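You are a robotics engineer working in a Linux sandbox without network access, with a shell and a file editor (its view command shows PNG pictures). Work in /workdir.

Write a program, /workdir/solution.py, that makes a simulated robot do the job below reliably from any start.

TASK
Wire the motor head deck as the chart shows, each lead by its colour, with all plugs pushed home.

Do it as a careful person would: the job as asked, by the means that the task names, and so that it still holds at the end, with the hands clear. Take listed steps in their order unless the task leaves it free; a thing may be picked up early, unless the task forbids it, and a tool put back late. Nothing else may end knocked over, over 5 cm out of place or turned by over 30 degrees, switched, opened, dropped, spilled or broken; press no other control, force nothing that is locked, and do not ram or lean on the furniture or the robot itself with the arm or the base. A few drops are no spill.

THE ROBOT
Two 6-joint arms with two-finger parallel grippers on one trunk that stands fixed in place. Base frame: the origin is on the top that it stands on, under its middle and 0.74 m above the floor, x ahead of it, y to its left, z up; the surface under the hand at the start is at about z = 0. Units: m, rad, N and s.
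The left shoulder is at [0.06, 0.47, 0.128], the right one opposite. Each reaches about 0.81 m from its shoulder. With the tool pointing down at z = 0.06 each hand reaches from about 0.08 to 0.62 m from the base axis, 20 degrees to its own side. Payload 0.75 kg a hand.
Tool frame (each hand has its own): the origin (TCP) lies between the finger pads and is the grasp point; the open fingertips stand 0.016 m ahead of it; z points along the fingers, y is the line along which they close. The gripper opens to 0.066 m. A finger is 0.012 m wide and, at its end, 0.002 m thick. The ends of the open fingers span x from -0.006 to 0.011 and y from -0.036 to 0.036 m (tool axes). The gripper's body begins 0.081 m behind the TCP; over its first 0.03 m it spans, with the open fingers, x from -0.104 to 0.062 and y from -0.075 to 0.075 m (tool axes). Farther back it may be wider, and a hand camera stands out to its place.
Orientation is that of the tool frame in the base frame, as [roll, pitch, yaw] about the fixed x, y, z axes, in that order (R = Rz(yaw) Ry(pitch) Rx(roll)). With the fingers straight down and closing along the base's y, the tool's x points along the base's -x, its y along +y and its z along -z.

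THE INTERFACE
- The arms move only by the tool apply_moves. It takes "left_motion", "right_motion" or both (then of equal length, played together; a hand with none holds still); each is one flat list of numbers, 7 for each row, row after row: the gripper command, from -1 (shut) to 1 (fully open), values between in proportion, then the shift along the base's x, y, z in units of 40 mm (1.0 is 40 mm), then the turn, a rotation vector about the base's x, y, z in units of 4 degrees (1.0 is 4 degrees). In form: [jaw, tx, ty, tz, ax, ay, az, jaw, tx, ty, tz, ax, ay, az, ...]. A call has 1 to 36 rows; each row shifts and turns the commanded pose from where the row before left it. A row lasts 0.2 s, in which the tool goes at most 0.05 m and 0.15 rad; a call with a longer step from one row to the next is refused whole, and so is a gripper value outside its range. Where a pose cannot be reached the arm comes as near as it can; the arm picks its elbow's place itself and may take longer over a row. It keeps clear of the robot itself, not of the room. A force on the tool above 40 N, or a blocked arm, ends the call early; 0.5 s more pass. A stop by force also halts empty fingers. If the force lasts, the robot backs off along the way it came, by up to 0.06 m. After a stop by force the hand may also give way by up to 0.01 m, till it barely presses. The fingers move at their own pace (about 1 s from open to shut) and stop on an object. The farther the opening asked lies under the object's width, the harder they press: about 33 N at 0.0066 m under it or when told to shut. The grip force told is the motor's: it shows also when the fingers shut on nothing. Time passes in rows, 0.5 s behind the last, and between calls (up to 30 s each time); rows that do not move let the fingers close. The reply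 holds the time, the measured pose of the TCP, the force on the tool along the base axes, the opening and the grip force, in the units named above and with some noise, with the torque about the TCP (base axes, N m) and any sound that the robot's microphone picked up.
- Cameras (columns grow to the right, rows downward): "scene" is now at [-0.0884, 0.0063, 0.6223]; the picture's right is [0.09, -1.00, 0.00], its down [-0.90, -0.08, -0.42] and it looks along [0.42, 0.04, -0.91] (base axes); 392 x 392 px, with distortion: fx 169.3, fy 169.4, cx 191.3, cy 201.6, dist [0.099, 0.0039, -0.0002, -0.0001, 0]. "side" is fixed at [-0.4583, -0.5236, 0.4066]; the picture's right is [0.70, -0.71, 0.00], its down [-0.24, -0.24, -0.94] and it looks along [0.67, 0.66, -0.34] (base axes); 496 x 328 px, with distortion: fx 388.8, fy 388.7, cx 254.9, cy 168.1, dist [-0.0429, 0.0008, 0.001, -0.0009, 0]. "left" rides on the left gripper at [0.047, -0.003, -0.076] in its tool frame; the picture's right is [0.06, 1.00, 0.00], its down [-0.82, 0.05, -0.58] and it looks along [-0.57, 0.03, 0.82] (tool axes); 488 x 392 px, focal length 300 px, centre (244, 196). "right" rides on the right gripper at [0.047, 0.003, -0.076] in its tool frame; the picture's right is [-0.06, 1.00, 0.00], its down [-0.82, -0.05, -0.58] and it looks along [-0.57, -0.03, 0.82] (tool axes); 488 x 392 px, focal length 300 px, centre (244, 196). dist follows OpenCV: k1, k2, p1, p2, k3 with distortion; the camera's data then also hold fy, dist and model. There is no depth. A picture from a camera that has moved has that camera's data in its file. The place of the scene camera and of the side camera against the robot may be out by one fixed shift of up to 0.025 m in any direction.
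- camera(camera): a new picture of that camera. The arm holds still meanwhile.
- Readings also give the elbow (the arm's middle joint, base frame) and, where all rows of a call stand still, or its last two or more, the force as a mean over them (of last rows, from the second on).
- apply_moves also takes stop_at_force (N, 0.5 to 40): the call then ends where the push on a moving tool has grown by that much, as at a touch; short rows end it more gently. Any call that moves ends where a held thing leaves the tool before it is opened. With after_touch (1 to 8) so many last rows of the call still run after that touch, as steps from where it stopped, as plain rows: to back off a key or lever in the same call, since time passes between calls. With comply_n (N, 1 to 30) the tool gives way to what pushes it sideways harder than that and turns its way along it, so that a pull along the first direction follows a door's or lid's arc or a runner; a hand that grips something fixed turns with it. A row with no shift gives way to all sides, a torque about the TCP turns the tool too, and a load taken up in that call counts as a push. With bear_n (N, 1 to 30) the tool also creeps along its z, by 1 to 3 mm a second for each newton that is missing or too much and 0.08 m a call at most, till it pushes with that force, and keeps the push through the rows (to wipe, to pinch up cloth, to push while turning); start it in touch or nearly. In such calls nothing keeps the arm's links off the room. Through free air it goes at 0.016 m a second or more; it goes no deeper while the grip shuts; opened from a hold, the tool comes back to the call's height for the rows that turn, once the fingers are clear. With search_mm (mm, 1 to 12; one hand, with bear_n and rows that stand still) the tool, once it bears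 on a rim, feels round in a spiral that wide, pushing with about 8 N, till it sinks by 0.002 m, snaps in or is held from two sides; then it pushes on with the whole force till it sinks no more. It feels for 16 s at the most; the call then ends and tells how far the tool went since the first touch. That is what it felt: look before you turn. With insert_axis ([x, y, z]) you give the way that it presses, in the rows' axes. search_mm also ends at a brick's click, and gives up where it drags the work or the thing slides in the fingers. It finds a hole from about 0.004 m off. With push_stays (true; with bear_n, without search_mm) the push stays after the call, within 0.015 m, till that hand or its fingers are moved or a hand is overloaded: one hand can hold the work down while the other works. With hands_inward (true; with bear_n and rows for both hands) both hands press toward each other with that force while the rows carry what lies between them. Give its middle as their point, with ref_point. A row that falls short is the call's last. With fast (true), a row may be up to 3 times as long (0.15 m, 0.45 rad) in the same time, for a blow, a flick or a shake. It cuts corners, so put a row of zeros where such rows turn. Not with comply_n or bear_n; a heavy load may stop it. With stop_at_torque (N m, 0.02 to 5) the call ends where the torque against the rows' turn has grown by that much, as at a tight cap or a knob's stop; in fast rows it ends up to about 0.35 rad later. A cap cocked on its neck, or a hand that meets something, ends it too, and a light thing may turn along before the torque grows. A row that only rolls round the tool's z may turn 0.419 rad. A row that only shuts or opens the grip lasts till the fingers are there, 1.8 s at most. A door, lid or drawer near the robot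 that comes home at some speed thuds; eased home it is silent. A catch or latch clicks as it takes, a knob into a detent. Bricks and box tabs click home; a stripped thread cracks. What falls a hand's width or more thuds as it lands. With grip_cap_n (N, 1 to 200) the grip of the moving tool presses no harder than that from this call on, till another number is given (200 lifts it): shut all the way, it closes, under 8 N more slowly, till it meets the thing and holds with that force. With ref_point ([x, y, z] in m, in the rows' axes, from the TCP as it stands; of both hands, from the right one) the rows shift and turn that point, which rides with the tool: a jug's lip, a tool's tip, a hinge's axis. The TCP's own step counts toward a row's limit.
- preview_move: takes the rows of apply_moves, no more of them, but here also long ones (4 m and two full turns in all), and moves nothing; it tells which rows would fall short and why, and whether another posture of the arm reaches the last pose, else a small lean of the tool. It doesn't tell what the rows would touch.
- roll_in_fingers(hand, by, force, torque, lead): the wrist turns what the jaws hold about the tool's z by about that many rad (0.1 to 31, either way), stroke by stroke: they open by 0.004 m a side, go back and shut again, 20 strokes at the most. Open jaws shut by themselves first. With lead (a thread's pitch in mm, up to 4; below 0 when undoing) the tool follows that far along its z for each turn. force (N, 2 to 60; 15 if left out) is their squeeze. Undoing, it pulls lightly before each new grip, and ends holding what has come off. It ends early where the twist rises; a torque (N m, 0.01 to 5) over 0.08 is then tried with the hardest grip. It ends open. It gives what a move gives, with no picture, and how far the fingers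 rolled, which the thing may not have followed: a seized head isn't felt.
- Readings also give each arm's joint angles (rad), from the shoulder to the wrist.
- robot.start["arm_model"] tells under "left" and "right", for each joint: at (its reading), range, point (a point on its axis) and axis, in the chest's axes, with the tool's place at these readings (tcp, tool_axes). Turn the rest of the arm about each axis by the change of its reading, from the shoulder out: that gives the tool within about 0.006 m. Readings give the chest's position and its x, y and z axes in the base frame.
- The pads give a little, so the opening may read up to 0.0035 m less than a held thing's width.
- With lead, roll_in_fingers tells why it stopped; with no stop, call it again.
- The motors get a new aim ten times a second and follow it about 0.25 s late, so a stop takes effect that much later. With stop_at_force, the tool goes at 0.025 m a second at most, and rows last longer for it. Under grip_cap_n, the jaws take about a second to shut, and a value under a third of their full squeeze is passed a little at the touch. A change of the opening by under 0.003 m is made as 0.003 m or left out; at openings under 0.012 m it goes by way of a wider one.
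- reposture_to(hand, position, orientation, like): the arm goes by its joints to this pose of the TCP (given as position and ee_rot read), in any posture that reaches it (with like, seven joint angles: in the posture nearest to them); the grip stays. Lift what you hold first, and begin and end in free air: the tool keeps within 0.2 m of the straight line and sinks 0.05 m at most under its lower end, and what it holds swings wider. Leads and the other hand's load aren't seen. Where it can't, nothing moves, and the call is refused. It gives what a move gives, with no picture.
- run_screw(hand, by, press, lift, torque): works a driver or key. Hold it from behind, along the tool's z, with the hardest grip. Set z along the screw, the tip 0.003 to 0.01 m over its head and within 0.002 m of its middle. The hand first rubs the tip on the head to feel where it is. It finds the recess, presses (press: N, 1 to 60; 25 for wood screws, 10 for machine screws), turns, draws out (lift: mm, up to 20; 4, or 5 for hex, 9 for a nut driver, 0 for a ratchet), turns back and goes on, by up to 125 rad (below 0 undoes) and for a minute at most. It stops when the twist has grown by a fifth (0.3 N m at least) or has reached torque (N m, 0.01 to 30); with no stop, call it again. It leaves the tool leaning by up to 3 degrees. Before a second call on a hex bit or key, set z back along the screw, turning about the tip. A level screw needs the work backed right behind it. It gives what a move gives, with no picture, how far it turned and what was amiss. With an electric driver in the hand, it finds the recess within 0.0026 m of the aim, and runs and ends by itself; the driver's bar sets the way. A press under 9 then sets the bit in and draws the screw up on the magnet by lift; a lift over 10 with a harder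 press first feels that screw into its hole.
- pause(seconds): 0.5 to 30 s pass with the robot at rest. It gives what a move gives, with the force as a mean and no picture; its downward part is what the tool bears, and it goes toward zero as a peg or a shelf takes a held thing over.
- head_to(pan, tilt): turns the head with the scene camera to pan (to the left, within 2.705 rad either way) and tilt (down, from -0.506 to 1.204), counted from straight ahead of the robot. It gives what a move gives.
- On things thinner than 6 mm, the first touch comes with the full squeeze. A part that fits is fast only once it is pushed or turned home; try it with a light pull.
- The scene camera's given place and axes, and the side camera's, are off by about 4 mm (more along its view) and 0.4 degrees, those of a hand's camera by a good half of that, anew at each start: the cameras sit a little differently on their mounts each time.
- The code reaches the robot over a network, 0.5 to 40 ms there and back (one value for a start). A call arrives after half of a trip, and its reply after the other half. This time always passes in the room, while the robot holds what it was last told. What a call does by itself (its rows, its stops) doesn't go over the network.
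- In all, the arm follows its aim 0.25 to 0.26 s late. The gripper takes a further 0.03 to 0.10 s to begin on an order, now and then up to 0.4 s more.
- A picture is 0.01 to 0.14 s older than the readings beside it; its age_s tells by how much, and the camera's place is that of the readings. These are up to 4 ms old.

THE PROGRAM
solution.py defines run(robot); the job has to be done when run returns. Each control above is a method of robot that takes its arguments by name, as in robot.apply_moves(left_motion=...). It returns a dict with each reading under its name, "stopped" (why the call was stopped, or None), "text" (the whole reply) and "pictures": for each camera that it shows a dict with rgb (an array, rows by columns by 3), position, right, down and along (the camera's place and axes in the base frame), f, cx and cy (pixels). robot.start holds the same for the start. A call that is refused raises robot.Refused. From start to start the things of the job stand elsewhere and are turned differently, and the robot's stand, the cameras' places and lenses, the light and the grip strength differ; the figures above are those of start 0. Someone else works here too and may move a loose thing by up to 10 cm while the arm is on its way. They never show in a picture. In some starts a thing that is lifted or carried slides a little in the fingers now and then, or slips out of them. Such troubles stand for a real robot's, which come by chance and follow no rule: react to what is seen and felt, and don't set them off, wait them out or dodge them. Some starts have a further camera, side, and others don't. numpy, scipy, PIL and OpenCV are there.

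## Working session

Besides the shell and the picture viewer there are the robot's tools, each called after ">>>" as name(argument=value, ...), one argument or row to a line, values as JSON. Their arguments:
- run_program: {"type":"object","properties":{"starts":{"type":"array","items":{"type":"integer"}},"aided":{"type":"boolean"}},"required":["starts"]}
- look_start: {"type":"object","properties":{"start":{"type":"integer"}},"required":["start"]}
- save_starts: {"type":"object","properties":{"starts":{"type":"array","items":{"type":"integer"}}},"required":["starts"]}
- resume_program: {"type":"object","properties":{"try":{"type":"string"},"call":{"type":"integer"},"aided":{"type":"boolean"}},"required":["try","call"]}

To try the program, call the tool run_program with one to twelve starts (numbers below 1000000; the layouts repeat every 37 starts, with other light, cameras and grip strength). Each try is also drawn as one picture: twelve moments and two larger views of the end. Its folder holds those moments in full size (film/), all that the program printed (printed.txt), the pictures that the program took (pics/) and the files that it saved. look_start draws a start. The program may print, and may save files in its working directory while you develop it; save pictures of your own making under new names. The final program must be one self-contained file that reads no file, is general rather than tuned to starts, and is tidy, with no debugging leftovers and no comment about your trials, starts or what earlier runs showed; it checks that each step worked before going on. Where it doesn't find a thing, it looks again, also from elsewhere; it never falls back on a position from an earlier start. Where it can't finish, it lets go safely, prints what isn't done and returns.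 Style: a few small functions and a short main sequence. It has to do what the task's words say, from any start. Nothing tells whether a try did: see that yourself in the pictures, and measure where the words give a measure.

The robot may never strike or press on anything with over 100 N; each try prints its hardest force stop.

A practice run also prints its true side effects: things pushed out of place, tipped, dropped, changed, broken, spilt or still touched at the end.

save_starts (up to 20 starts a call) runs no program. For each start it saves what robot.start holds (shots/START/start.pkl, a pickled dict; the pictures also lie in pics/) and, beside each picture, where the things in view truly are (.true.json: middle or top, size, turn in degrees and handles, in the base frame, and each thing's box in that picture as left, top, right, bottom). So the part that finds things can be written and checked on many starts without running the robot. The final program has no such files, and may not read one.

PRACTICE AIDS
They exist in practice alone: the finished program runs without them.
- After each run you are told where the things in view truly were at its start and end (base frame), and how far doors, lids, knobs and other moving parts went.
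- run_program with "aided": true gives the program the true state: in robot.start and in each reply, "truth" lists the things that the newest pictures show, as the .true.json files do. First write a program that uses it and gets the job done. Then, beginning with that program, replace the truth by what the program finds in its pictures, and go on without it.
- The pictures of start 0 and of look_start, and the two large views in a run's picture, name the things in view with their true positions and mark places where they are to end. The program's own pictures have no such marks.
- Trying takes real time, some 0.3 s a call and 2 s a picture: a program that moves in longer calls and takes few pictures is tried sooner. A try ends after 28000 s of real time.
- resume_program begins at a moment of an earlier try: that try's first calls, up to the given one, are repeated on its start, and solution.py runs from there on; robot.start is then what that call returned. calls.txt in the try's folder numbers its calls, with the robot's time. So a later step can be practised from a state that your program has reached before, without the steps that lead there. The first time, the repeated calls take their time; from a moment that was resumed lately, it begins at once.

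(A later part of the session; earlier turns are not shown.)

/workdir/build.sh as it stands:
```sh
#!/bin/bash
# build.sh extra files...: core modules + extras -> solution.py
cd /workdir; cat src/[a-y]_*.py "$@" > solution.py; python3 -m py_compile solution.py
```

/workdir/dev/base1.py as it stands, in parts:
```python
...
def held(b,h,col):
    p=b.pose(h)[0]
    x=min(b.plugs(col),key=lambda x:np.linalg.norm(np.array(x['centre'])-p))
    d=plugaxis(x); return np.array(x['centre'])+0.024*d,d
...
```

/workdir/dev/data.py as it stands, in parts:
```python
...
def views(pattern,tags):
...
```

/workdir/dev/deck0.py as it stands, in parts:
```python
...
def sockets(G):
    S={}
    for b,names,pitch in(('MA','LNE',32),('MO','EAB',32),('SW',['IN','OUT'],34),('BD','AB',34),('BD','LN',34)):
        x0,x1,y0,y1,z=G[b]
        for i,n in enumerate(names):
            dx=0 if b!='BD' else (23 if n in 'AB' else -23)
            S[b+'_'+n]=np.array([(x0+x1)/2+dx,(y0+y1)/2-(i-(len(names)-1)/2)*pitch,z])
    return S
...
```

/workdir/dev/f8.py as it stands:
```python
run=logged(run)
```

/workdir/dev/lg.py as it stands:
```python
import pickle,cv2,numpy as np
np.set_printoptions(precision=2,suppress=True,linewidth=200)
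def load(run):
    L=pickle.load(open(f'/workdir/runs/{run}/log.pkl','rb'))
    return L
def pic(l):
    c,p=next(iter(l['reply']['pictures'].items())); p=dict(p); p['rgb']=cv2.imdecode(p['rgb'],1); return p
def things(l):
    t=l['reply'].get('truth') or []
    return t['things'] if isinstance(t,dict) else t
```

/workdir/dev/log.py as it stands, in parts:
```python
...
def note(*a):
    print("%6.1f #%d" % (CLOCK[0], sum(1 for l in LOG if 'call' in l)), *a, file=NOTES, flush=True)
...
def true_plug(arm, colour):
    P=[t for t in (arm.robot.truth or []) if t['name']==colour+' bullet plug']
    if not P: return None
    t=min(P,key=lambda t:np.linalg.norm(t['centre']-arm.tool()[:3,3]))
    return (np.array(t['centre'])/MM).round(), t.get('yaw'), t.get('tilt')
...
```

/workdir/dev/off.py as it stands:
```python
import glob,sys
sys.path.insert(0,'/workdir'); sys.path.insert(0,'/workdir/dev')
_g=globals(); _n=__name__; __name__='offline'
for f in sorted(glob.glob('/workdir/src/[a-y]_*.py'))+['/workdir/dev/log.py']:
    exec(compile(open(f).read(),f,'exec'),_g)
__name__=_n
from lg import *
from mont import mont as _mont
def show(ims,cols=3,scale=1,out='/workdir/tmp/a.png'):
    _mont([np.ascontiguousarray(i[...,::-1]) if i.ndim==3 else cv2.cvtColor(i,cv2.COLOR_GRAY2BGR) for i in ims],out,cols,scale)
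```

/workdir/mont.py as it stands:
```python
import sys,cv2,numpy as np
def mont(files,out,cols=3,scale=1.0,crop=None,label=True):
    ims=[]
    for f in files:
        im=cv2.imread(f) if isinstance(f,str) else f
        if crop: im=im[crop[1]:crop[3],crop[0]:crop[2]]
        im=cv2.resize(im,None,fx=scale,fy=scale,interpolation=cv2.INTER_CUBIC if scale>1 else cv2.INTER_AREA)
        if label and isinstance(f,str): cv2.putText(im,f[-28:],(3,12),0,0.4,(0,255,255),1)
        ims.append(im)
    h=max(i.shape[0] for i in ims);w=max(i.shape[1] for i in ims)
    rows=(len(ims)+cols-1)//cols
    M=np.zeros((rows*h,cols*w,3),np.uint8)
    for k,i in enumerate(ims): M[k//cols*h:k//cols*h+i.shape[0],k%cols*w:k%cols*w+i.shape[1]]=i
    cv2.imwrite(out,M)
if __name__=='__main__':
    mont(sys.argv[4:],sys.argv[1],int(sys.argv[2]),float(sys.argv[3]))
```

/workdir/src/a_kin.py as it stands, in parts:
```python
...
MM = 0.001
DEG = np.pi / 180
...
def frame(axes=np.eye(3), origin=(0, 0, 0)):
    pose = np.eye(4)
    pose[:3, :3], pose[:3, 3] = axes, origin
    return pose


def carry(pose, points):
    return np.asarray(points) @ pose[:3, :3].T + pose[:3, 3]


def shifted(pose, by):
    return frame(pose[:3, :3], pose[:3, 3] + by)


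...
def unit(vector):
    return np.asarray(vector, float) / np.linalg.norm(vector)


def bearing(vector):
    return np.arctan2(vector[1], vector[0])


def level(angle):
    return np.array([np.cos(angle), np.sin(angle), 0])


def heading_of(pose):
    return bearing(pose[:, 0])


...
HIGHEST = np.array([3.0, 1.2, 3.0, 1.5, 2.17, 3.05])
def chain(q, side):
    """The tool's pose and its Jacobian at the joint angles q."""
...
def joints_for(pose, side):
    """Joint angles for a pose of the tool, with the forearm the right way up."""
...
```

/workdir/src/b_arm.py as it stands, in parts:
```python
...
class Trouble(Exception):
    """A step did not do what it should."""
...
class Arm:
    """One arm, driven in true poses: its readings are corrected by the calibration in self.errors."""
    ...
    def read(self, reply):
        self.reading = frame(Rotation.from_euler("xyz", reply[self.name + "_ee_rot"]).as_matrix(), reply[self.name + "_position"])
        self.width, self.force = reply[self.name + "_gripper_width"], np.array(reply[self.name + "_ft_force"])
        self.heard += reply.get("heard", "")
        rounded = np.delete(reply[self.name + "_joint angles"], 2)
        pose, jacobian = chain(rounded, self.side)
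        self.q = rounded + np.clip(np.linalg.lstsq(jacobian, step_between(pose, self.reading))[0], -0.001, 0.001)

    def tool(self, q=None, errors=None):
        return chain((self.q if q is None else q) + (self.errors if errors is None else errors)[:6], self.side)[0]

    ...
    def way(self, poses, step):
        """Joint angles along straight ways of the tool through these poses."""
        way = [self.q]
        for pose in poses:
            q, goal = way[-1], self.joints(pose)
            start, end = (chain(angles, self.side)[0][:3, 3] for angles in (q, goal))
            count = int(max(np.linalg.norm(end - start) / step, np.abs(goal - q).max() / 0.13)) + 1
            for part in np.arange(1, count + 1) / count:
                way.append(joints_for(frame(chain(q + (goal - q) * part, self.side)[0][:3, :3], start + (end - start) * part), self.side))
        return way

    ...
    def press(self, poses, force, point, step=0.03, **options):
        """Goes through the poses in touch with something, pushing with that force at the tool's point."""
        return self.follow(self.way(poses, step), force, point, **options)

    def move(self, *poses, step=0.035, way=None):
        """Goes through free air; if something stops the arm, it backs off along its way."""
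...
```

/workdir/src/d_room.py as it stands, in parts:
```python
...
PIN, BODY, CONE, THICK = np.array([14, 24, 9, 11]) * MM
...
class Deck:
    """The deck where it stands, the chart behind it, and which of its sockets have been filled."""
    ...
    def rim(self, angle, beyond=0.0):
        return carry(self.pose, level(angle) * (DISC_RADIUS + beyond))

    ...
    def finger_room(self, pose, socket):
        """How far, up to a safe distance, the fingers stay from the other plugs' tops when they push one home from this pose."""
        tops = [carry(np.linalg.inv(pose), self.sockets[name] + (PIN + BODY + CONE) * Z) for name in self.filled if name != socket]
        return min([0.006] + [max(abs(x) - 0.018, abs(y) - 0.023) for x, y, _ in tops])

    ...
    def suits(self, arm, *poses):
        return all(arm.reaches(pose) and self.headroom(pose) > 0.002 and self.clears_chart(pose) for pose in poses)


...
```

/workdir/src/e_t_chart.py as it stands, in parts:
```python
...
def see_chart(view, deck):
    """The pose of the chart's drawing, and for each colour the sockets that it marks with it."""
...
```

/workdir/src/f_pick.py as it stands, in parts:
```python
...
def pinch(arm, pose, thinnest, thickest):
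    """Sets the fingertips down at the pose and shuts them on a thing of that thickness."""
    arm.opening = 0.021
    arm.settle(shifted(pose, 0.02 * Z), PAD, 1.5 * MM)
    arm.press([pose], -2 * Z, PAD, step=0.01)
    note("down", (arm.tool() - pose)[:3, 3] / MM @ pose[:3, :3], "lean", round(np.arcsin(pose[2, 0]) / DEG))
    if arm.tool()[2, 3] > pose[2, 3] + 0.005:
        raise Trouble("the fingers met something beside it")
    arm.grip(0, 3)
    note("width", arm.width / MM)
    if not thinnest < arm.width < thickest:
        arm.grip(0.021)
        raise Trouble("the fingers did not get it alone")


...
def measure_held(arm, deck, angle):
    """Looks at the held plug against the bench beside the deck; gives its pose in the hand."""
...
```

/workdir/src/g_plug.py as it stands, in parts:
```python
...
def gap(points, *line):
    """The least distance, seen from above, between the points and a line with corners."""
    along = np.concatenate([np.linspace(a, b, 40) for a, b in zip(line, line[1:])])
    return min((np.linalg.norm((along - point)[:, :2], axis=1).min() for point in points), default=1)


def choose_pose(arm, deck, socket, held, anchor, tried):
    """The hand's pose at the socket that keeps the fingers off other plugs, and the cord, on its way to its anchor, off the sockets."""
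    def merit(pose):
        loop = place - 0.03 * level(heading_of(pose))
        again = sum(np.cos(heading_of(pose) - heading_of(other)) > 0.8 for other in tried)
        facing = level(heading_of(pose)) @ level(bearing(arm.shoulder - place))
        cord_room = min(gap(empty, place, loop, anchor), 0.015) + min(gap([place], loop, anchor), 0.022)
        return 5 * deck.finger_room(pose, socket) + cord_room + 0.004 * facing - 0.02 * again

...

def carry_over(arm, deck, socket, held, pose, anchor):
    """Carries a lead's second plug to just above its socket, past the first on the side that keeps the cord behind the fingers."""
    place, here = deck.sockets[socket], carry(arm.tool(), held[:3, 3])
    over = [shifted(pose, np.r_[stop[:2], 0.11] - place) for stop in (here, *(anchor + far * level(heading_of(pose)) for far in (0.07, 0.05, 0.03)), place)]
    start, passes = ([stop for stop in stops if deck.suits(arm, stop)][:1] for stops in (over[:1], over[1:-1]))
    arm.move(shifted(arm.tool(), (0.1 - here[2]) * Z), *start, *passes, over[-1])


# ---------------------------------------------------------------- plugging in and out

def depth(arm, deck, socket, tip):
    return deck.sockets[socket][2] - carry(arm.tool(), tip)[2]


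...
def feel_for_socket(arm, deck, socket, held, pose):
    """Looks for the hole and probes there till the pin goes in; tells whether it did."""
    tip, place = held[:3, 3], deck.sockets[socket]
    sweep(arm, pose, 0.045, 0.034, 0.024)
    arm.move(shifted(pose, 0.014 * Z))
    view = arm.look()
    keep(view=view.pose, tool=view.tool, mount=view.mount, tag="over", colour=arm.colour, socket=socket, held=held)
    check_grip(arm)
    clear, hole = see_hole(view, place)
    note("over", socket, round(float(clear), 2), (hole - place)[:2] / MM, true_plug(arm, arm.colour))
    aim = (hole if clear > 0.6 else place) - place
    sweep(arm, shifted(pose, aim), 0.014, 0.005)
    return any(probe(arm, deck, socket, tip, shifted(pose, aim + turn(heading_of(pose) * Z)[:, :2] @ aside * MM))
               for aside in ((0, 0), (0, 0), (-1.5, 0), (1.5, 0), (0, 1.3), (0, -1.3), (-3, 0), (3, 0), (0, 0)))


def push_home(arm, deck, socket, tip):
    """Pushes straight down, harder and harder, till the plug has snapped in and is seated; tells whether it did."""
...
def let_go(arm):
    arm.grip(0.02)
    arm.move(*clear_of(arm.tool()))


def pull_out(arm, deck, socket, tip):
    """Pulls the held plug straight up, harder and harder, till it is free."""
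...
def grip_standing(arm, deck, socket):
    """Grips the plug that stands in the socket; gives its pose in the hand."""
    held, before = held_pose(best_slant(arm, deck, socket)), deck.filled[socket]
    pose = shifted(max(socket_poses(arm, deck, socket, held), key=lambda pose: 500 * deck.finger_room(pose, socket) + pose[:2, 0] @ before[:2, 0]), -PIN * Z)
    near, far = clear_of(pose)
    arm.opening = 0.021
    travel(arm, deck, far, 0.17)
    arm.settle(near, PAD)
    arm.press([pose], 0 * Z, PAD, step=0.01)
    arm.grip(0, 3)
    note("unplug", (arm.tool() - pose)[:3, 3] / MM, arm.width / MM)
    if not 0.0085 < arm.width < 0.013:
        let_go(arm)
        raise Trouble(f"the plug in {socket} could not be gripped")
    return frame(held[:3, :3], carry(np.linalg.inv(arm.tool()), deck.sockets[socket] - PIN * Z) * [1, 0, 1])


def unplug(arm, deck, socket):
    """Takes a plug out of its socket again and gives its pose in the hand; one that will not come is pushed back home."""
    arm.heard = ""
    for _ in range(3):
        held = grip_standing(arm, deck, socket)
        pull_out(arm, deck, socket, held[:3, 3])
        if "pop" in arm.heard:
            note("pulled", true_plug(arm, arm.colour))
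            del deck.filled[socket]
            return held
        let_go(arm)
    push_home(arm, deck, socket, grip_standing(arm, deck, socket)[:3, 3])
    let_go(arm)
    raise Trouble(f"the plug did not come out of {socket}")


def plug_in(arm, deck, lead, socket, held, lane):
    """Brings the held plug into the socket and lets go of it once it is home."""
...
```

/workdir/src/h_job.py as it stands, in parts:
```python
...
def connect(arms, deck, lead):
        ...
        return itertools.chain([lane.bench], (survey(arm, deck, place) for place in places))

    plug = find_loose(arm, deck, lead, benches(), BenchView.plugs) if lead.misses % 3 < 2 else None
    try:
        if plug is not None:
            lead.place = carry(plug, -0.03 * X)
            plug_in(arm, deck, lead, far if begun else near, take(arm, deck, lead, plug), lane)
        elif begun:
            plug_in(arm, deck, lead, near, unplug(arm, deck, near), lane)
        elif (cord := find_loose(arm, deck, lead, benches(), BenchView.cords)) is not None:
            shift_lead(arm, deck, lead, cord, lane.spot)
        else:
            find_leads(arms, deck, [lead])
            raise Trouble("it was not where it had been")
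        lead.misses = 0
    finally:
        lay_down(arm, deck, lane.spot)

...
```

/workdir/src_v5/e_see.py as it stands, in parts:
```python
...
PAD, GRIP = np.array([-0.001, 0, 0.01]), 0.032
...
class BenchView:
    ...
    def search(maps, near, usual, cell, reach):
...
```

View /workdir/tmp/b.png

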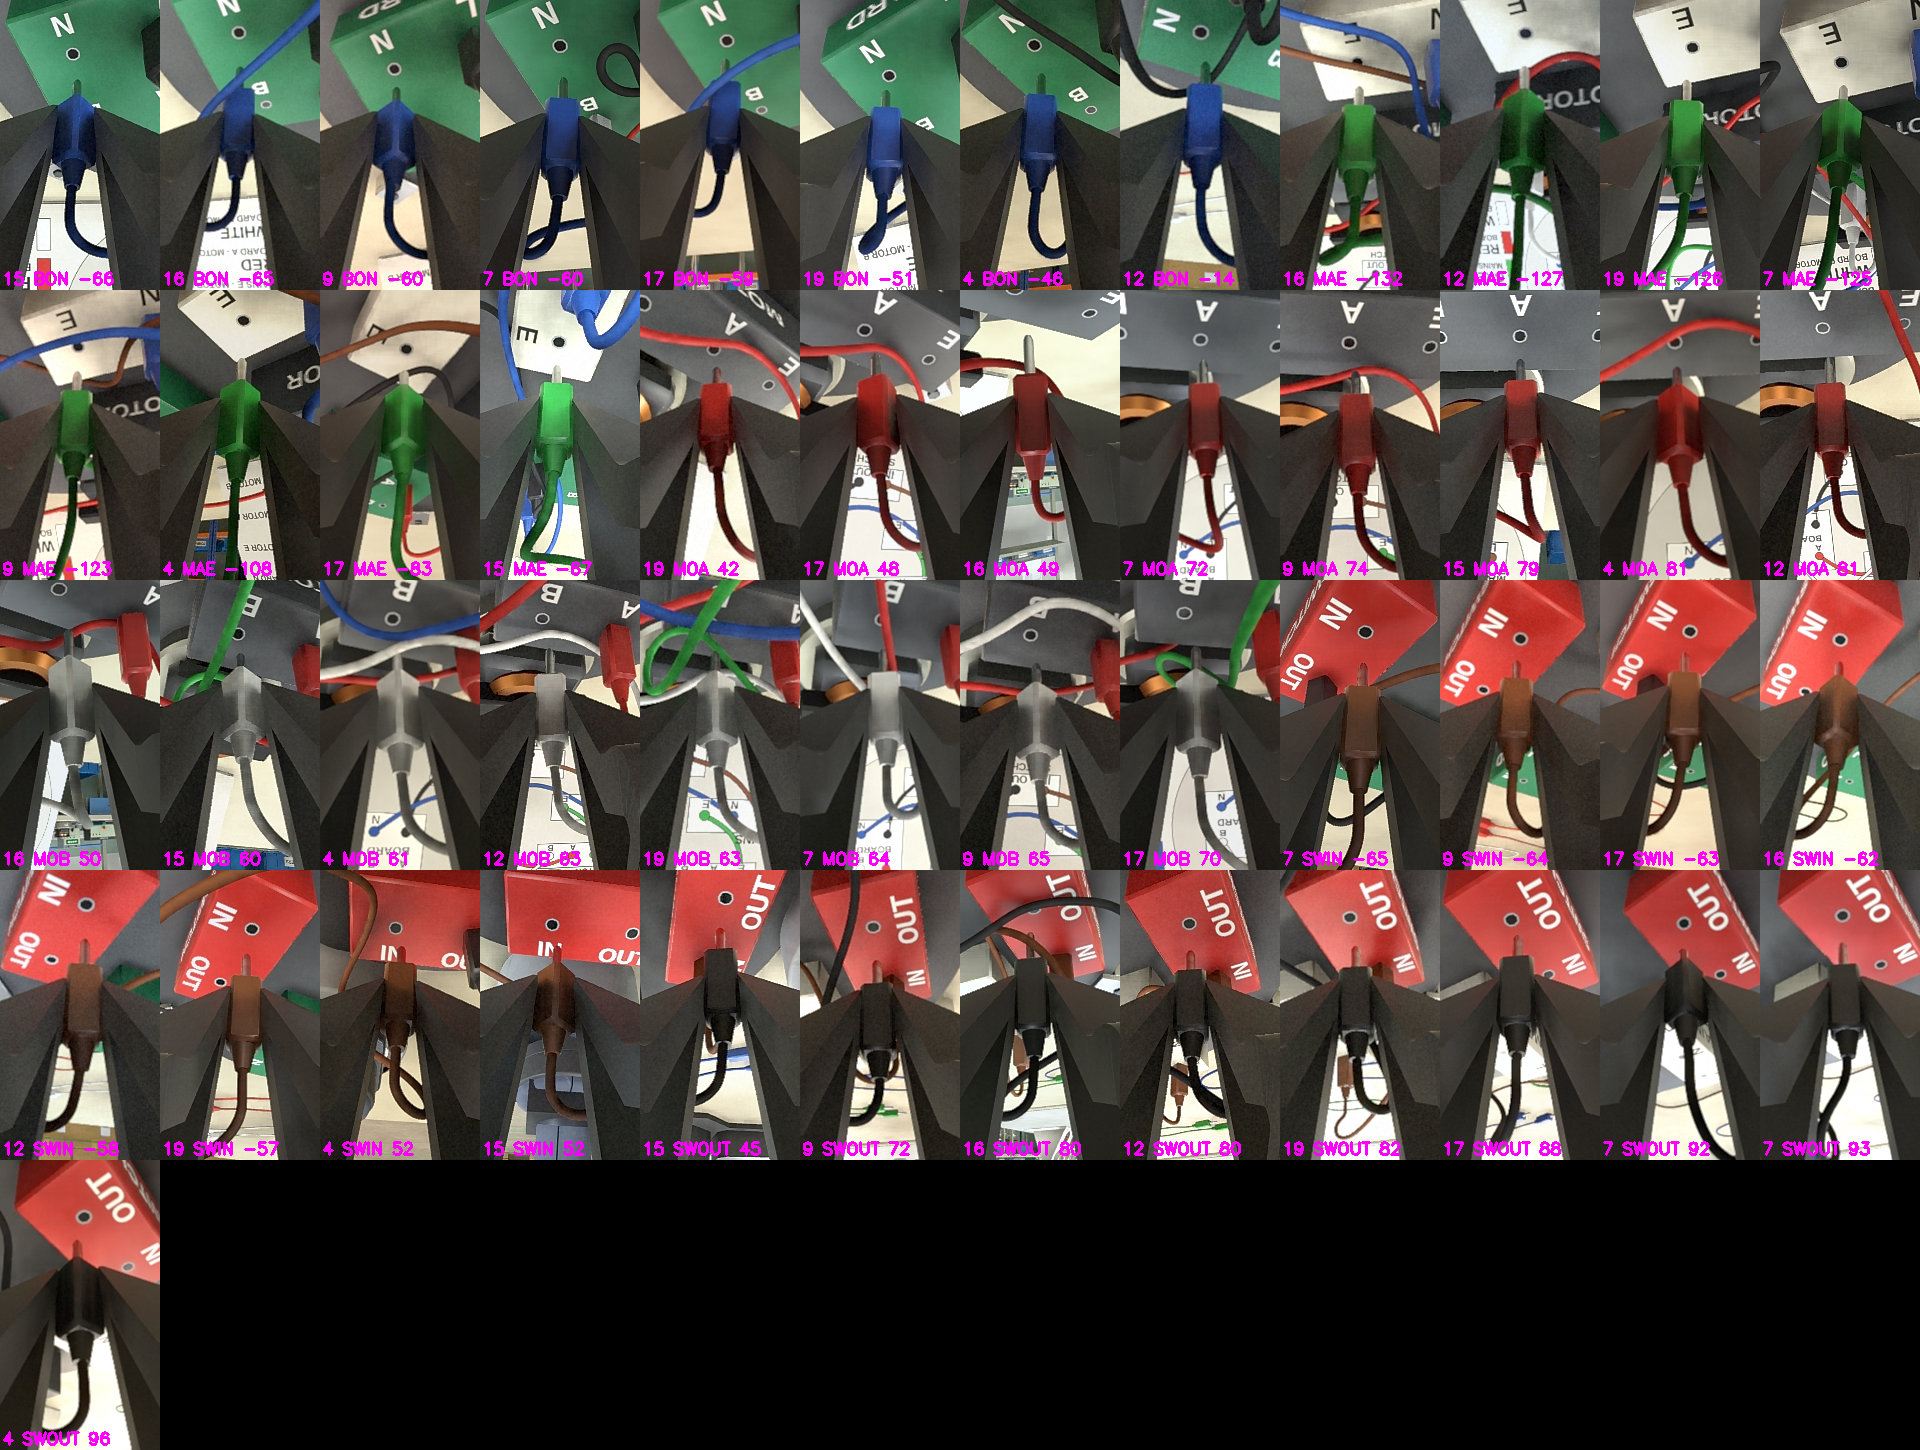

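View /workdir/tmp/a.png

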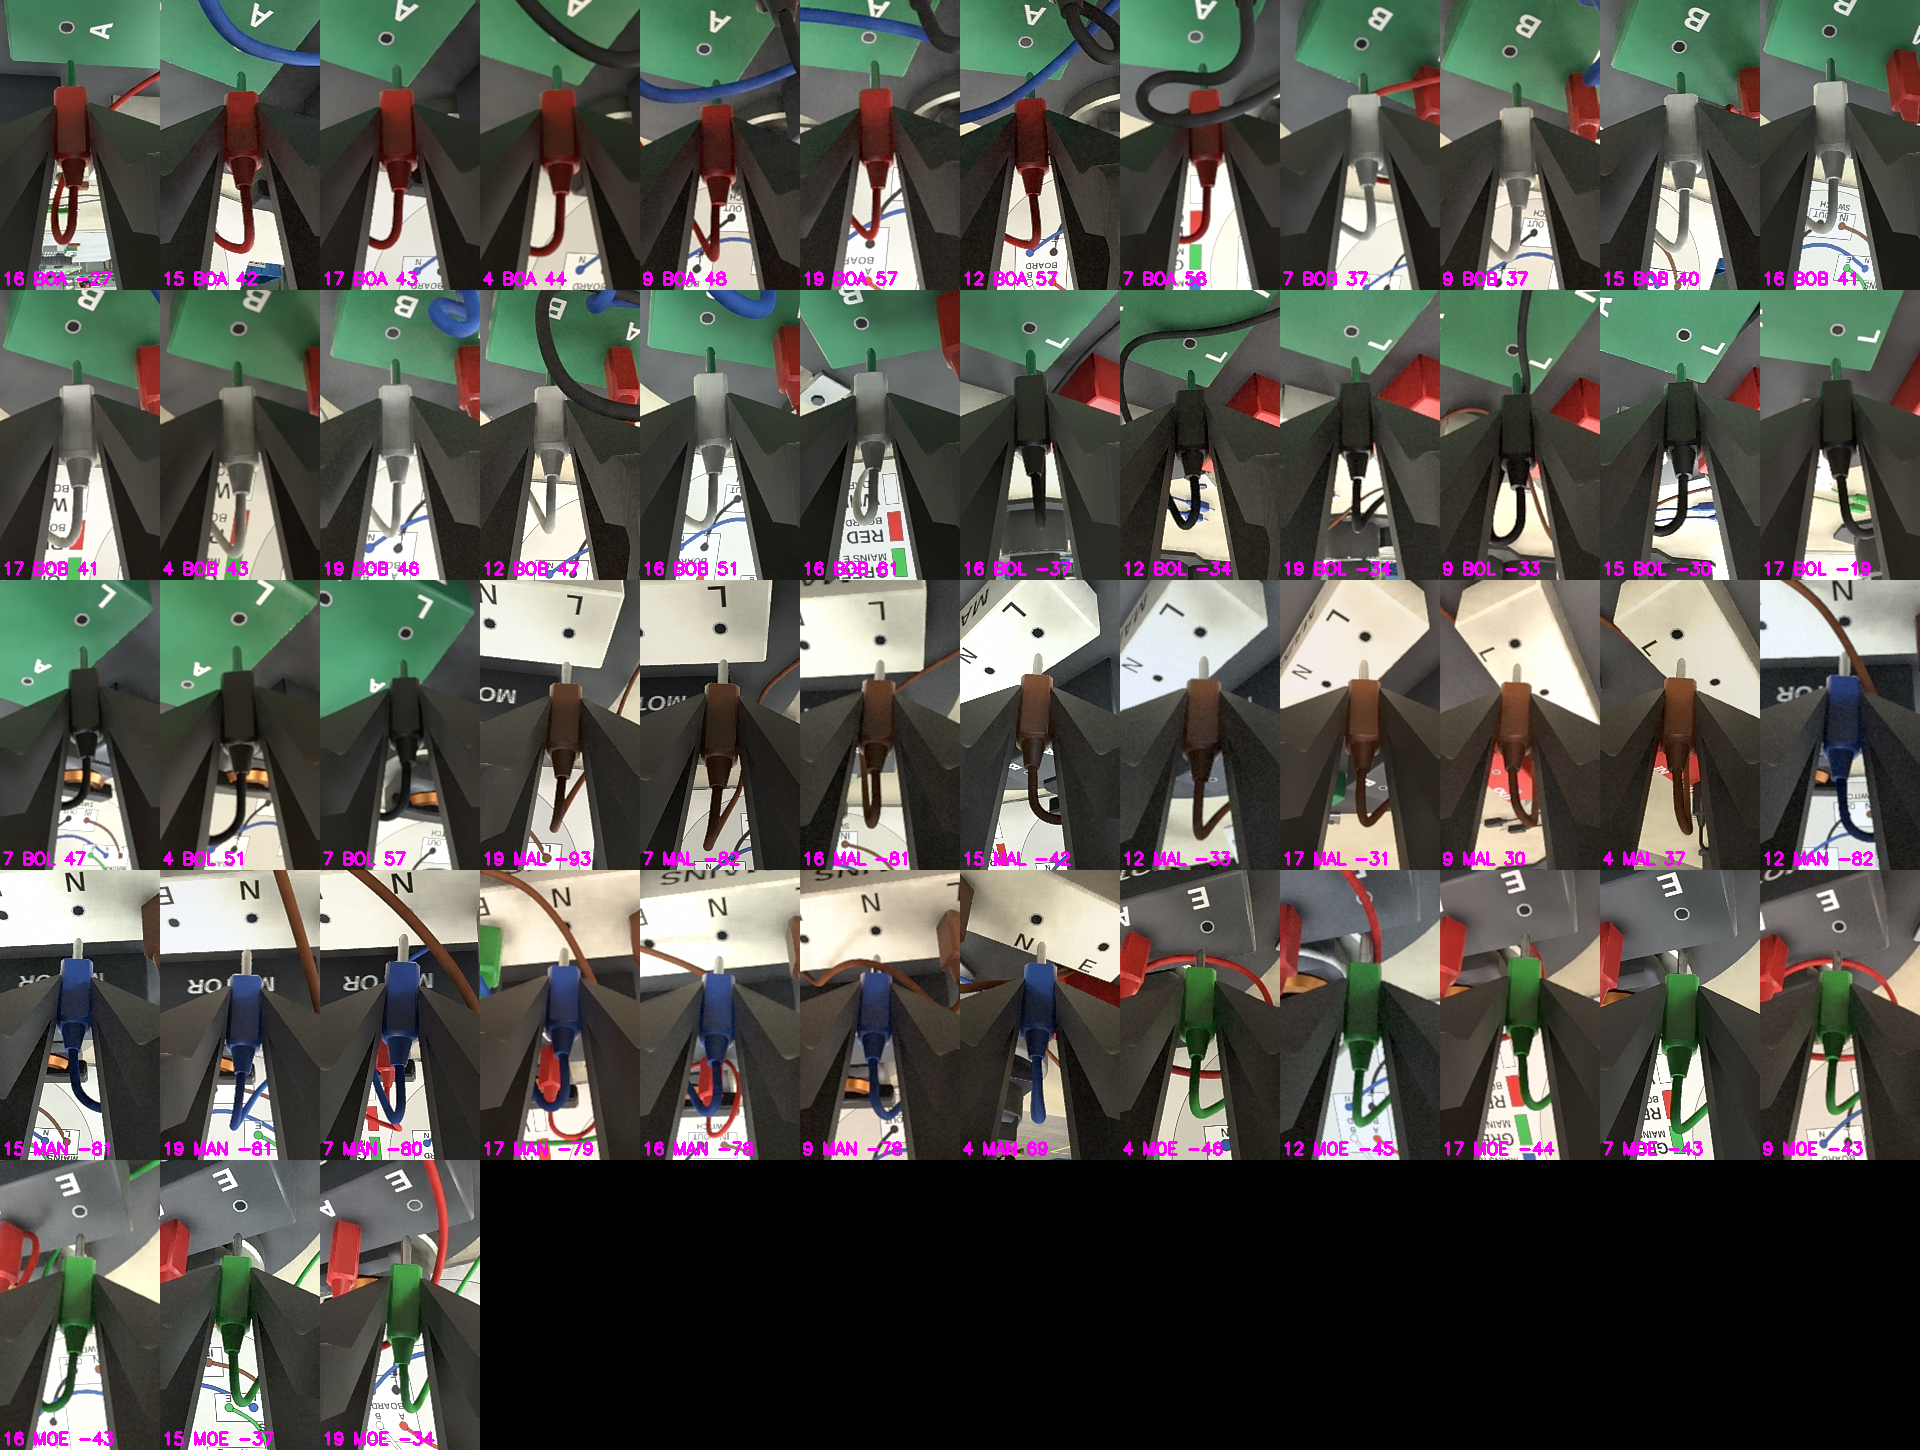

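```bash
cd /workdir/dev; awk '$1>845 && $1<1045' ../runs/030_start16/notes.txt | grep -v push | cut -c1-210; cat t67.py; python3 t67.py 030_start4 274 279; for s in 12 17; do grep -B5 "does not sit" ../runs/030_start$s/notes.txt | cut -c1-150; done
```

```text
 845.9 #602 down [ 0.61  0.84 -2.14] lean 30
 847.3 #603 width 12.399999999999999
 858.6 #610 swing -79 [ 2.03  1.12 -1.25] [ 3.5  3.  -0.8]
 862.1 #615 held 4.2 slant 32 slid [ 1.12  0.81 -3.35] true slant -0 dz 7.6
 863.5 #617 held 4.1 slant 31 slid [ 1.02  0.84 -2.63] true slant -0 dz -0.7
 865.0 #619 held 4.0 slant 31 slid [ 1.02  0.84 -2.63] true slant 0 dz 6.6
 873.2 #622 TROUBLE the plug does not sit in the fingers as needed
 876.7 #624 lane [-79. -86. -72.] [  19.87 -227.13]
 876.7 #624 ===== white MOTOR B misses 1
 876.7 #624 survey white [(0.9, [28.0, -219.0], -135, 0.0)]
 879.2 #627    !  [('right hand out of reach, approached as far as the arm can', 'row 6 (row 6: joint 5 at its end (1 is at the shoulder); short by 0.004 m and 0.035 rad)')]
 881.7 #629 TROUBLE the right arm was stopped on its way
 883.1 #631 lane [-79. -86. -72.] [  19.87 -227.13]
 883.1 #631 ===== white MOTOR B misses 2
 892.9 #638 unplug [-1.2  -0.27  0.65] 9.9
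 897.8 #644    !  [('heard', 'pop')]
 897.8 #644 pulled (array([352.,   9.,  83.]), -69.0, 2)
 897.8 #644 route -30
 919.8 #652 over BOARD B 0.96 [-0.6 -0.8] (array([354.,  11.,  79.]), -60.0, 1)
 931.0 #659 probe NO  [-0.92  1.51  2.06] [0.07 1.17 0.15] [2.38 0.42 8.  ] [0.07 1.24 0.14] [1.19 0.95 8.  ] (array([354.,   8.,  64.]), -60.0, 2)
 934.8 #664 probe NO  [0.55 0.26 0.3 ] [0.4  0.46 0.12] [ 3.48  0.97 12.  ] (array([353.,   9.,  64.]), -59.0, 2)
 939.7 #670 probe NO  [ 0.11 -0.71  1.24] [-0.04 -0.75 -1.18] [-3.48 -2.67  7.6 ] [ 0.04 -0.67 -1.23] [-1.97 -1.33  9.6 ] (array([354.,  10.,  63.]), -60.0, 2)
 946.0 #678 probe NO  [-1.33  0.78  3.46] [-0.66  2.44 -0.05] [3.21 1.11 3.7 ] [-0.69  2.24 -0.09] [4.13 1.75 5.7 ] [-0.84  2.06 -0.06] [3.6  0.56 6.4 ] [-0.85  2.01 -0.07] [4.68 0.88 9.6 ] (array([354.,   7., 
 950.6 #684 probe NO  [-0.94  0.83  1.31] [-0.35  0.33  0.08] [ 0.22 -0.01 10.8 ] [-0.4   0.27  0.08] [ 0.36 -1.44 12.4 ] (array([354.,   8.,  64.]), -60.0, 2)
 954.4 #689 probe NO  [-0.19 -1.82  0.06] [ 0.04 -1.87 -0.03] [ 3.62  1.45 14.4 ] (array([352.,  12.,  64.]), -60.0, 2)
 958.2 #694 probe NO  [0.39 0.98 0.85] [0.92 1.51 0.29] [ 0.01 -1.03 10.2 ] (array([356.,   9.,  64.]), -60.0, 2)
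 962.7 #700 probe NO  [ 0.24 -0.69  1.85] [0.79 0.03 0.1 ] [-1.03 -0.01  7.9 ] [0.72 0.1  0.36] [-0.39  0.55 11.  ] (array([350.,   7.,  64.]), -60.0, 2)
 966.4 #705 probe NO  [ 1.31 -1.12  0.15] [ 1.08 -0.74  0.29] [ 2.51  1.49 14.5 ] (array([352.,   9.,  64.]), -60.0, 2)
 966.4 #706 FAILED (array([352.,   9.,  64.]), -60.0, 2)
 974.6 #711 held 5.8 slant 32 slid [0.03 0.91 0.36] true slant 31 dz -0.3
 974.6 #711 route -70
 994.2 #718 over BOARD B 0.97 [-2.2 -1.2] (array([355.,  14.,  77.]), -100.0, 0)
1006.2 #726 probe YES [-0.25  0.42 -2.06] [ 0.05  0.36 -3.96] [-2.61 -6.66  4.6 ] [ 0.11  0.54 -4.14] [-2.87 -4.88  4.5 ] [ 0.09  0.37 -6.83] [-3.07 -7.37  4.5 ] (array([354.,  11.,  57.]), -100.0, 1)
1007.7 #728    !  [('heard', 'snap')]
1009.2 #731 HOME (array([354.,  11.,  50.]), -100.0, 1)
1016.2 #736 lane [-79. -86. -72.] [  19.87 -227.13]
1016.2 #736 ===== white MOTOR B misses 0
1016.2 #736 survey white [(0.91, [10.0, -243.0], -139, 0.0)]
1018.6 #740 white hover 0.89 [-1.06 -1.06] -135
1023.2 #746 down [ 0.63 -0.15 -5.46] lean 30
1026.0 #748 TROUBLE the fingers met something beside it
1028.2 #750 lane [-79. -86. -72.] [  19.87 -227.13]
1028.2 #750 ===== white MOTOR B misses 1
1028.2 #750 survey white [(0.92, [10.0, -243.0], -139, 0.0)]
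1030.6 #754 white hover 0.87 [-0.71 -0.71] -135
1033.2 #757 down [-1.13 -0.61  1.18] lean 30
1034.6 #758 width 12.399999999999999
1043.5 #763 swing -79 [-3.33 -0.26 -5.48] [ 3.2  1.4 -0.5]
from off import *
L=load(sys.argv[1]); calls=[l for l in L if 'call' in l]
for n in range(int(sys.argv[2]),int(sys.argv[3])+1):
    l=calls[n-1]; r=l['reply']; a={k:v for k,v in l['args'].items() if 'motion' not in k}
    for h in('left','right'):
        if h+'_motion' in l['args'] and l['call']=='apply_moves':
            m=np.array(l['args'][h+'_motion']).reshape(-1,7)
            print(n,h,len(m),'jaw %.2f'%m[0,0],'shift',m[:,1:4].sum(0)*40,'pos',np.array(r[h+'_position'])*1000,'rot',np.array(r[h+'_ee_rot']),'F',r[h+'_ft_force'],'T',r[h+'_torque'],'q',np.delete(r[h+'_joint angles'],2),a)
            if r['stopped']: print('    ',r['stopped'][:400])
    if l['call']!='apply_moves': print(n,l['call'],a, r.get('text','')[:200] if l['call']=='preview_move' else '')
274 preview_move {} every row is in reach
275 right 3 jaw -0.36 shift [ -3.72   0.62 -52.89] pos [   4.6 -283.7   35.3] rot [ 3.1  -0.12  2.76] F [1.0, -0.2, 0.8] T [0.01, 0.02, 0.05] q [ 1.77 -0.37  2.65  0.12  0.76  2.07] {}
276 right 2 jaw -0.36 shift [ -1.5   -2.39 -19.69] pos [   4.5 -285.5   17.1] rot [ 3.09 -0.13  2.78] F [5.2, -5.4, 25.1] T [-0.47, -0.01, 0.05] q [ 1.78 -0.32  2.69  0.13  0.66  2.04] {}
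277 right 3 jaw -1.00 shift [0. 0. 0.] pos [   4.3 -285.7   17.2] rot [ 3.1  -0.13  2.78] F [1.0, -0.9, -0.5] T [-0.01, 0.01, 0.01] q [ 1.78 -0.32  2.7   0.14  0.66  2.04] {}
     stopped in row 1 (right hand): the force on the tool passed its limit at 47 N (the readings are from after the stop); the commanded pose is now the measured one
278 right 1 jaw -0.36 shift [0. 0. 0.] pos [   4.3 -286.    17.1] rot [ 3.1  -0.13  2.78] F [1.0, 0.0, -0.4] T [0.06, -0.01, 0.0] q [ 1.78 -0.32  2.7   0.14  0.66  2.04] {}
279 right 1 jaw -0.24 shift [0. 0. 0.] pos [   4.5 -285.9   17.1] rot [ 3.1  -0.13  2.78] F [0.5, -0.7, -0.7] T [-0.02, -0.01, 0.03] q [ 1.78 -0.32  2.69  0.13  0.66  2.04] {}
 439.1 #294 down [0.94 0.41 0.65] lean 22
 440.4 #295 width 9.799999999999999
 452.6 #302 swing 121 [2.75 0.88 0.48] [ 0.3 -0.7 -0.6]
 456.0 #307 held 4.7 slant 23 slid [-1.93  0.27 -0.64] true slant 20 dz -0.1
 457.4 #309 held 5.4 slant 21 slid [-2.09  0.27 -0.39] true slant 20 dz 0.1
 465.9 #312 TROUBLE the plug does not sit in the fingers as needed
 624.4 #460 ===== blue MAINS N misses 0
 624.4 #460 survey blue [(0.93, [69.0, 290.0], -159, 0.0)]
 626.9 #464 blue hover 0.95 [0.77 1.19] -159
 629.2 #467 down [ 0.98  1.05 -2.86] lean 0
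 630.5 #468 width 10.0
 637.5 #472 TROUBLE the plug does not sit in the fingers as needed
```

```bash
cd /workdir; python3 - <<'E'
import pickle
s=pickle.load(open('shots/0/start.pkl','rb'))
print([j['range'] for j in s['arm_model']['right']['joints']] if 'joints' in s['arm_model']['right'] else s['arm_model']['right'])
E
cd dev; python3 - <<'E'
from off import *
import collections
L=load('030_start16'); calls=[l for l in L if 'call' in l]
print(calls[626]['reply']['text'][:900])
# force at 'down' before closing
F=[]
for r in sorted(glob.glob('/workdir/runs/030*')):
    calls=[l for l in load(r.split('/')[-1]) if 'call' in l and l['call']=='apply_moves']
    for a,b in zip(calls,calls[1:]):
        for h in('left','right'):
            if h+'_motion' in a['args'] and h+'_motion' in b['args'] and a['args'][h+'_motion'][0]>-0.9 and b['args'][h+'_motion'][0]==-1:
                F.append((a['reply'][h+'_ft_force'][2],b['reply'][h+'_ft_force'][2]))
F=np.array(F); print(np.percentile(F,[0,25,50,75,90,97,100],axis=0).T)
E
```

```text
{'at': [0.8861, 0.18029, 0.0, 1.31371, 0.00087, 1.66696, 0.88767], 'range': [[-3.05433, 3.05433], [-1.81514, 1.22173], [0.0, 0.0], [0.03491, 3.10669], [-3.05433, 3.05433], [-1.8326, 2.19911], [-3.05433, 3.05433]], 'point': [[0.06, -0.47, -0.048], [0.06, -0.47, 0.0], [0.06, -0.47, 0.0], [0.1311, -0.383, 0.2845], [0.2572, -0.2285, 0.2998], [0.3202, -0.1513, 0.3075], [0.3189, -0.1528, 0.2028]], 'axis': [[0.0, 0.0, 1.0], [-0.7746, 0.6324, 0.0], [0.0, 0.0, 0.0], [-0.7746, 0.6324, 0.0], [0.6306, 0.7723, 0.0767], [-0.7747, 0.6324, 0.0009], [-0.013, -0.0145, -0.9998]], 'slides': [False, False, False, False, False, False, False], 'tcp': [0.3177, -0.1541, 0.1078], 'tool_axes': [[-0.9999, 0.0024, 0.0121], [0.0022, 0.9999, -0.0145], [-0.0122, -0.0145, -0.9998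]]}
t: 879.2
left_position: [0.2104, 0.3629, 0.2389]
left_ee_rot: [-3.11, -0.004, 2.382]
left_ft_force: [0.1, 0.3, 0.0]
left_torque: [0.03, -0.04, 0.0]
left_gripper_width: 0.0248
left_grip_force: 0.1
left_joint angles: [0.586, -0.572, 0.0, 2.056, 0.031, 1.669, -0.171]
left_elbow: [-0.034, 0.5322, 0.412]
right_position: [0.3613, -0.1114, 0.1612]
right_ee_rot: [-3.109, -0.452, -2.534]
right_ft_force: [-1.7, -1.8, -0.3]
right_torque: [0.06, 0.0, -0.02]
right_gripper_width: 0.0654
right_grip_force: 0.0
right_joint angles: [0.843, 0.813, 0.0, 0.59, 0.086, 2.185, 0.26]
right_elbow: [0.232, -0.2769, 0.291]
right hand out of reach, approached as far as the arm can: row 6 (row 6: joint 5 at its end (1 is at the shoulder); short by 0.004 m and 0.035 rad)
right joints allow a turn about the tool's z of: [2.793, -3.316]
chest position: [-0.0001, 0.0001, 0.1278]
chest axes: [[1.0, 0.0, 0.0], [0.0, 1.0, 0
[[ 0.    1.35  4.9   7.65  9.44 11.88 25.1 ]
 [-0.5   5.1   6.5   8.05 10.54 11.79 14.9 ]]
```

```bash
cd /workdir; cat > dev/sub.py <<'E'
def sub(f,a,b,n=1):
    f='/workdir/src/'+f; s=open(f).read(); assert s.count(a)==n,(f,a,s.count(a))
    open(f,'w').write(s.replace(a,b))
def swap(f,name,new):
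    import re
    f='/workdir/src/'+f; s=open(f).read(); m=re.search(r'^def '+name+r'\(.*?(?=\n\n\n|\Z)',s,re.S|re.M); assert m,name
    open(f,'w').write(s[:m.start()]+new.strip('\n')+('\n' if m.end()==len(s) else '')+s[m.end():])
E
cd dev; python3 - <<'E'
from sub import *
sub('b_arm.py','''                way.append(joints_for(frame(chain(q + (goal - q) * part, self.side)[0][:3, :3], start + (end - start) * part), self.side))
''','''                between = frame(chain(q + (goal - q) * part, self.side)[0][:3, :3], start + (end - start) * part)
                way.append(np.minimum(joints_for(between, self.side), HIGHEST))
''')
sub('f_pick.py','''        raise Trouble("the fingers met something beside it")
''','''        raise Trouble("the fingers met something beside it")
    if arm.force[2] > 12:
        arm.press([arm.tool()], -2 * Z, PAD)
''')
swap('g_plug.py','carry_over','''
def carry_over(arm, deck, socket, held, pose, anchor):
    """Carries a lead's second plug past the first, which stays behind the fingers, and on till the cord trails it; then back over its socket."""
    def over(start, direction, *distances):
        stops = (shifted(pose, np.r_[(start + far * direction)[:2], 0.11] - place) for far in distances)
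        return [stop for stop in stops if deck.suits(arm, stop)][:1]

    place, here, ahead = deck.sockets[socket], carry(arm.tool(), held[:3, 3]), level(heading_of(pose))
    onward = level(bearing(place - anchor))
    beyond = over(place, unit(onward + 0.3 * ahead), 0.075, 0.06, 0.045, 0.03)
    note("beyond", [round(np.linalg.norm((stop - pose)[:2, 3]) / MM) for stop in beyond])
    arm.move(shifted(arm.tool(), (0.1 - here[2]) * Z), *over(here, ahead, 0), *over(anchor, ahead, 0.07, 0.05, 0.03), *beyond, *beyond, shifted(pose, 0.06 * Z))
''')
sub('g_plug.py','+ min(gap([place], loop, anchor), 0.022)','+ 2 * min(gap([place], loop, anchor), 0.026)')
sub('g_plug.py','return 5 * deck.finger_room(pose, socket) + cord_room + 0.004 * facing - 0.02 * again','return 10 * deck.finger_room(pose, socket) + cord_room + 0.004 * facing - 0.04 * again')
sub('g_plug.py','0.014, 0.005)','0.014, 0.004)')
swap('g_plug.py','unplug','''
def unplug(arm, deck, socket):
    """Takes a plug out of its socket again; one that will not come is pushed back home."""
    arm.heard = ""
    for _ in range(3):
        pull_out(arm, deck, socket, grip_standing(arm, deck, socket))
        if "pop" in arm.heard:
            note("pulled", true_plug(arm, arm.colour))
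            del deck.filled[socket]
            return
        let_go(arm)
    push_home(arm, deck, socket, grip_standing(arm, deck, socket))
    let_go(arm)
    raise Trouble(f"the plug did not come out of {socket}")
''')
sub('g_plug.py','''"""Grips the plug that stands in the socket; gives its pose in the hand."""''','''"""Grips the plug that stands in the socket; gives the place of its tip in the hand."""''')
sub('g_plug.py','''    return frame(held[:3, :3], carry(np.linalg.inv(arm.tool()), deck.sockets[socket] - PIN * Z) * [1, 0, 1])''','''    return carry(np.linalg.inv(arm.tool()), deck.sockets[socket] - PIN * Z) * [1, 0, 1]''')
sub('h_job.py','''            plug_in(arm, deck, lead, near, unplug(arm, deck, near), lane)''','''            unplug(arm, deck, near)
            plug_in(arm, deck, lead, near, measure_held(arm, deck, lane.angles[0]), lane)''')
E
cat > t77.py <<'E'
# chosen headings offline: for every logged first/second plug, the anchor angle that choose_pose now gives
from data import *
class R: start=pickle.load(open('/workdir/shots/0/start.pkl','rb'))
import collections; out=collections.defaultdict(list)
for r in sorted(glob.glob('/workdir/runs/'+sys.argv[1])):
    name=r.split('/')[-1]; filled={}; C=[v for v in views(name,['chart']) if not v.info.get('end')]; deck=Deck(C[0].deck); deck.chart=see_chart(C[-1],deck)[0]
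    for v in views(name,['home']):
        s,col=v.info['socket'],v.info['colour']; place=deck.sockets[s]; arm=Arm(R,v.hand,1 if v.hand=='left' else -1)
        other=[k for k,c in filled.items() if c==col and k!=s]
        anchor=deck.sockets[other[0]] if other else deck.rim(100*DEG*arm.side,0.1)
        try: p=choose_pose(arm,deck,s,v.info['held'],anchor,[])
        except ValueError: continue
        rel=lambda T:round(np.degrees(bearing(anchor-place)-heading_of(T)+np.pi)%360-180)
        out[s].append((rel(v.tool),rel(p),round(deck.finger_room(p,s)/MM))); filled[s]=col; deck.filled[s]=p
for s in out: print(s,out[s])
E
python3 t77.py '030*'
```

```text
MAINS L [(-31, -73, 6), (-41, -72, 6), (-80, -71, 6), (-30, -71, 6), (-92, -73, 6), (38, -72, 6), (-81, -72, 6), (30, -79, 6)]
SWITCH IN [(-58, -78, 6), (52, 52, 6), (-59, -82, 6), (-64, -73, 6), (-57, -77, 6), (51, 51, 6), (-65, -76, 6), (-64, -74, 6)]
BOARD L [(-34, 76, 6), (-30, 70, 6), (-37, 73, 6), (-18, 72, 6), (-34, 76, 6), (53, 71, 6), (57, 77, 6), (46, 77, 6), (-33, 77, 6)]
SWITCH OUT [(80, 80, 6), (44, 45, 6), (82, 80, 6), (88, 88, 6), (81, 82, 6), (95, 96, 6), (92, 92, 6), (70, 82, 6)]
MAINS N [(-81, -72, 6), (-81, -71, 6), (-78, -78, 6), (-78, -69, 6), (-80, -71, 6), (69, -92, 6), (-80, -70, 6), (-77, -68, 6)]
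BOARD N [(-14, -14, 6), (-66, -76, 6), (-64, -75, 6), (-57, -68, 6), (-51, -51, 5), (-46, -46, 3), (-59, -60, 6), (-61, -71, 6)]
BOARD A [(59, 88, 6), (42, -68, 6), (-26, 73, 6), (42, 83, 6), (56, 87, 6), (45, 84, 6), (61, 88, 6), (49, -71, 6)]
MOTOR A [(80, 81, 6), (78, 79, 6), (49, 49, 6), (45, 48, 6), (41, 42, 6), (80, 80, 6), (72, 72, 6), (74, 74, 6)]
BOARD B [(46, 77, 6), (40, 70, 6), (51, 71, 6), (82, 71, 6), (42, 71, 6), (45, 76, 6), (43, 73, 6), (36, 77, 6), (37, 77, 6)]
MOTOR B [(63, 73, 6), (60, 80, 6), (52, 50, 5), (69, 79, 6), (63, 73, 6), (62, 82, 6), (62, 74, 6), (65, 75, 6)]
MOTOR E [(-45, -75, 6), (-36, 73, 6), (-42, -73, 6), (-44, -74, 6), (-32, -75, 6), (-45, 74, 6), (-44, -74, 6), (-44, -73, 6)]
MAINS E [(-125, -127, 6), (-67, -127, 6), (-131, -132, 6), (-83, -83, 6), (-126, -126, 6), (-107, -107, 2), (-124, -125, 6), (-122, -123, 6)]
```

```bash
cd /workdir; ./build.sh dev/log.py dev/f8.py; rm -rf src_v6; cp -r src src_v6
```

```text
(no output)
```

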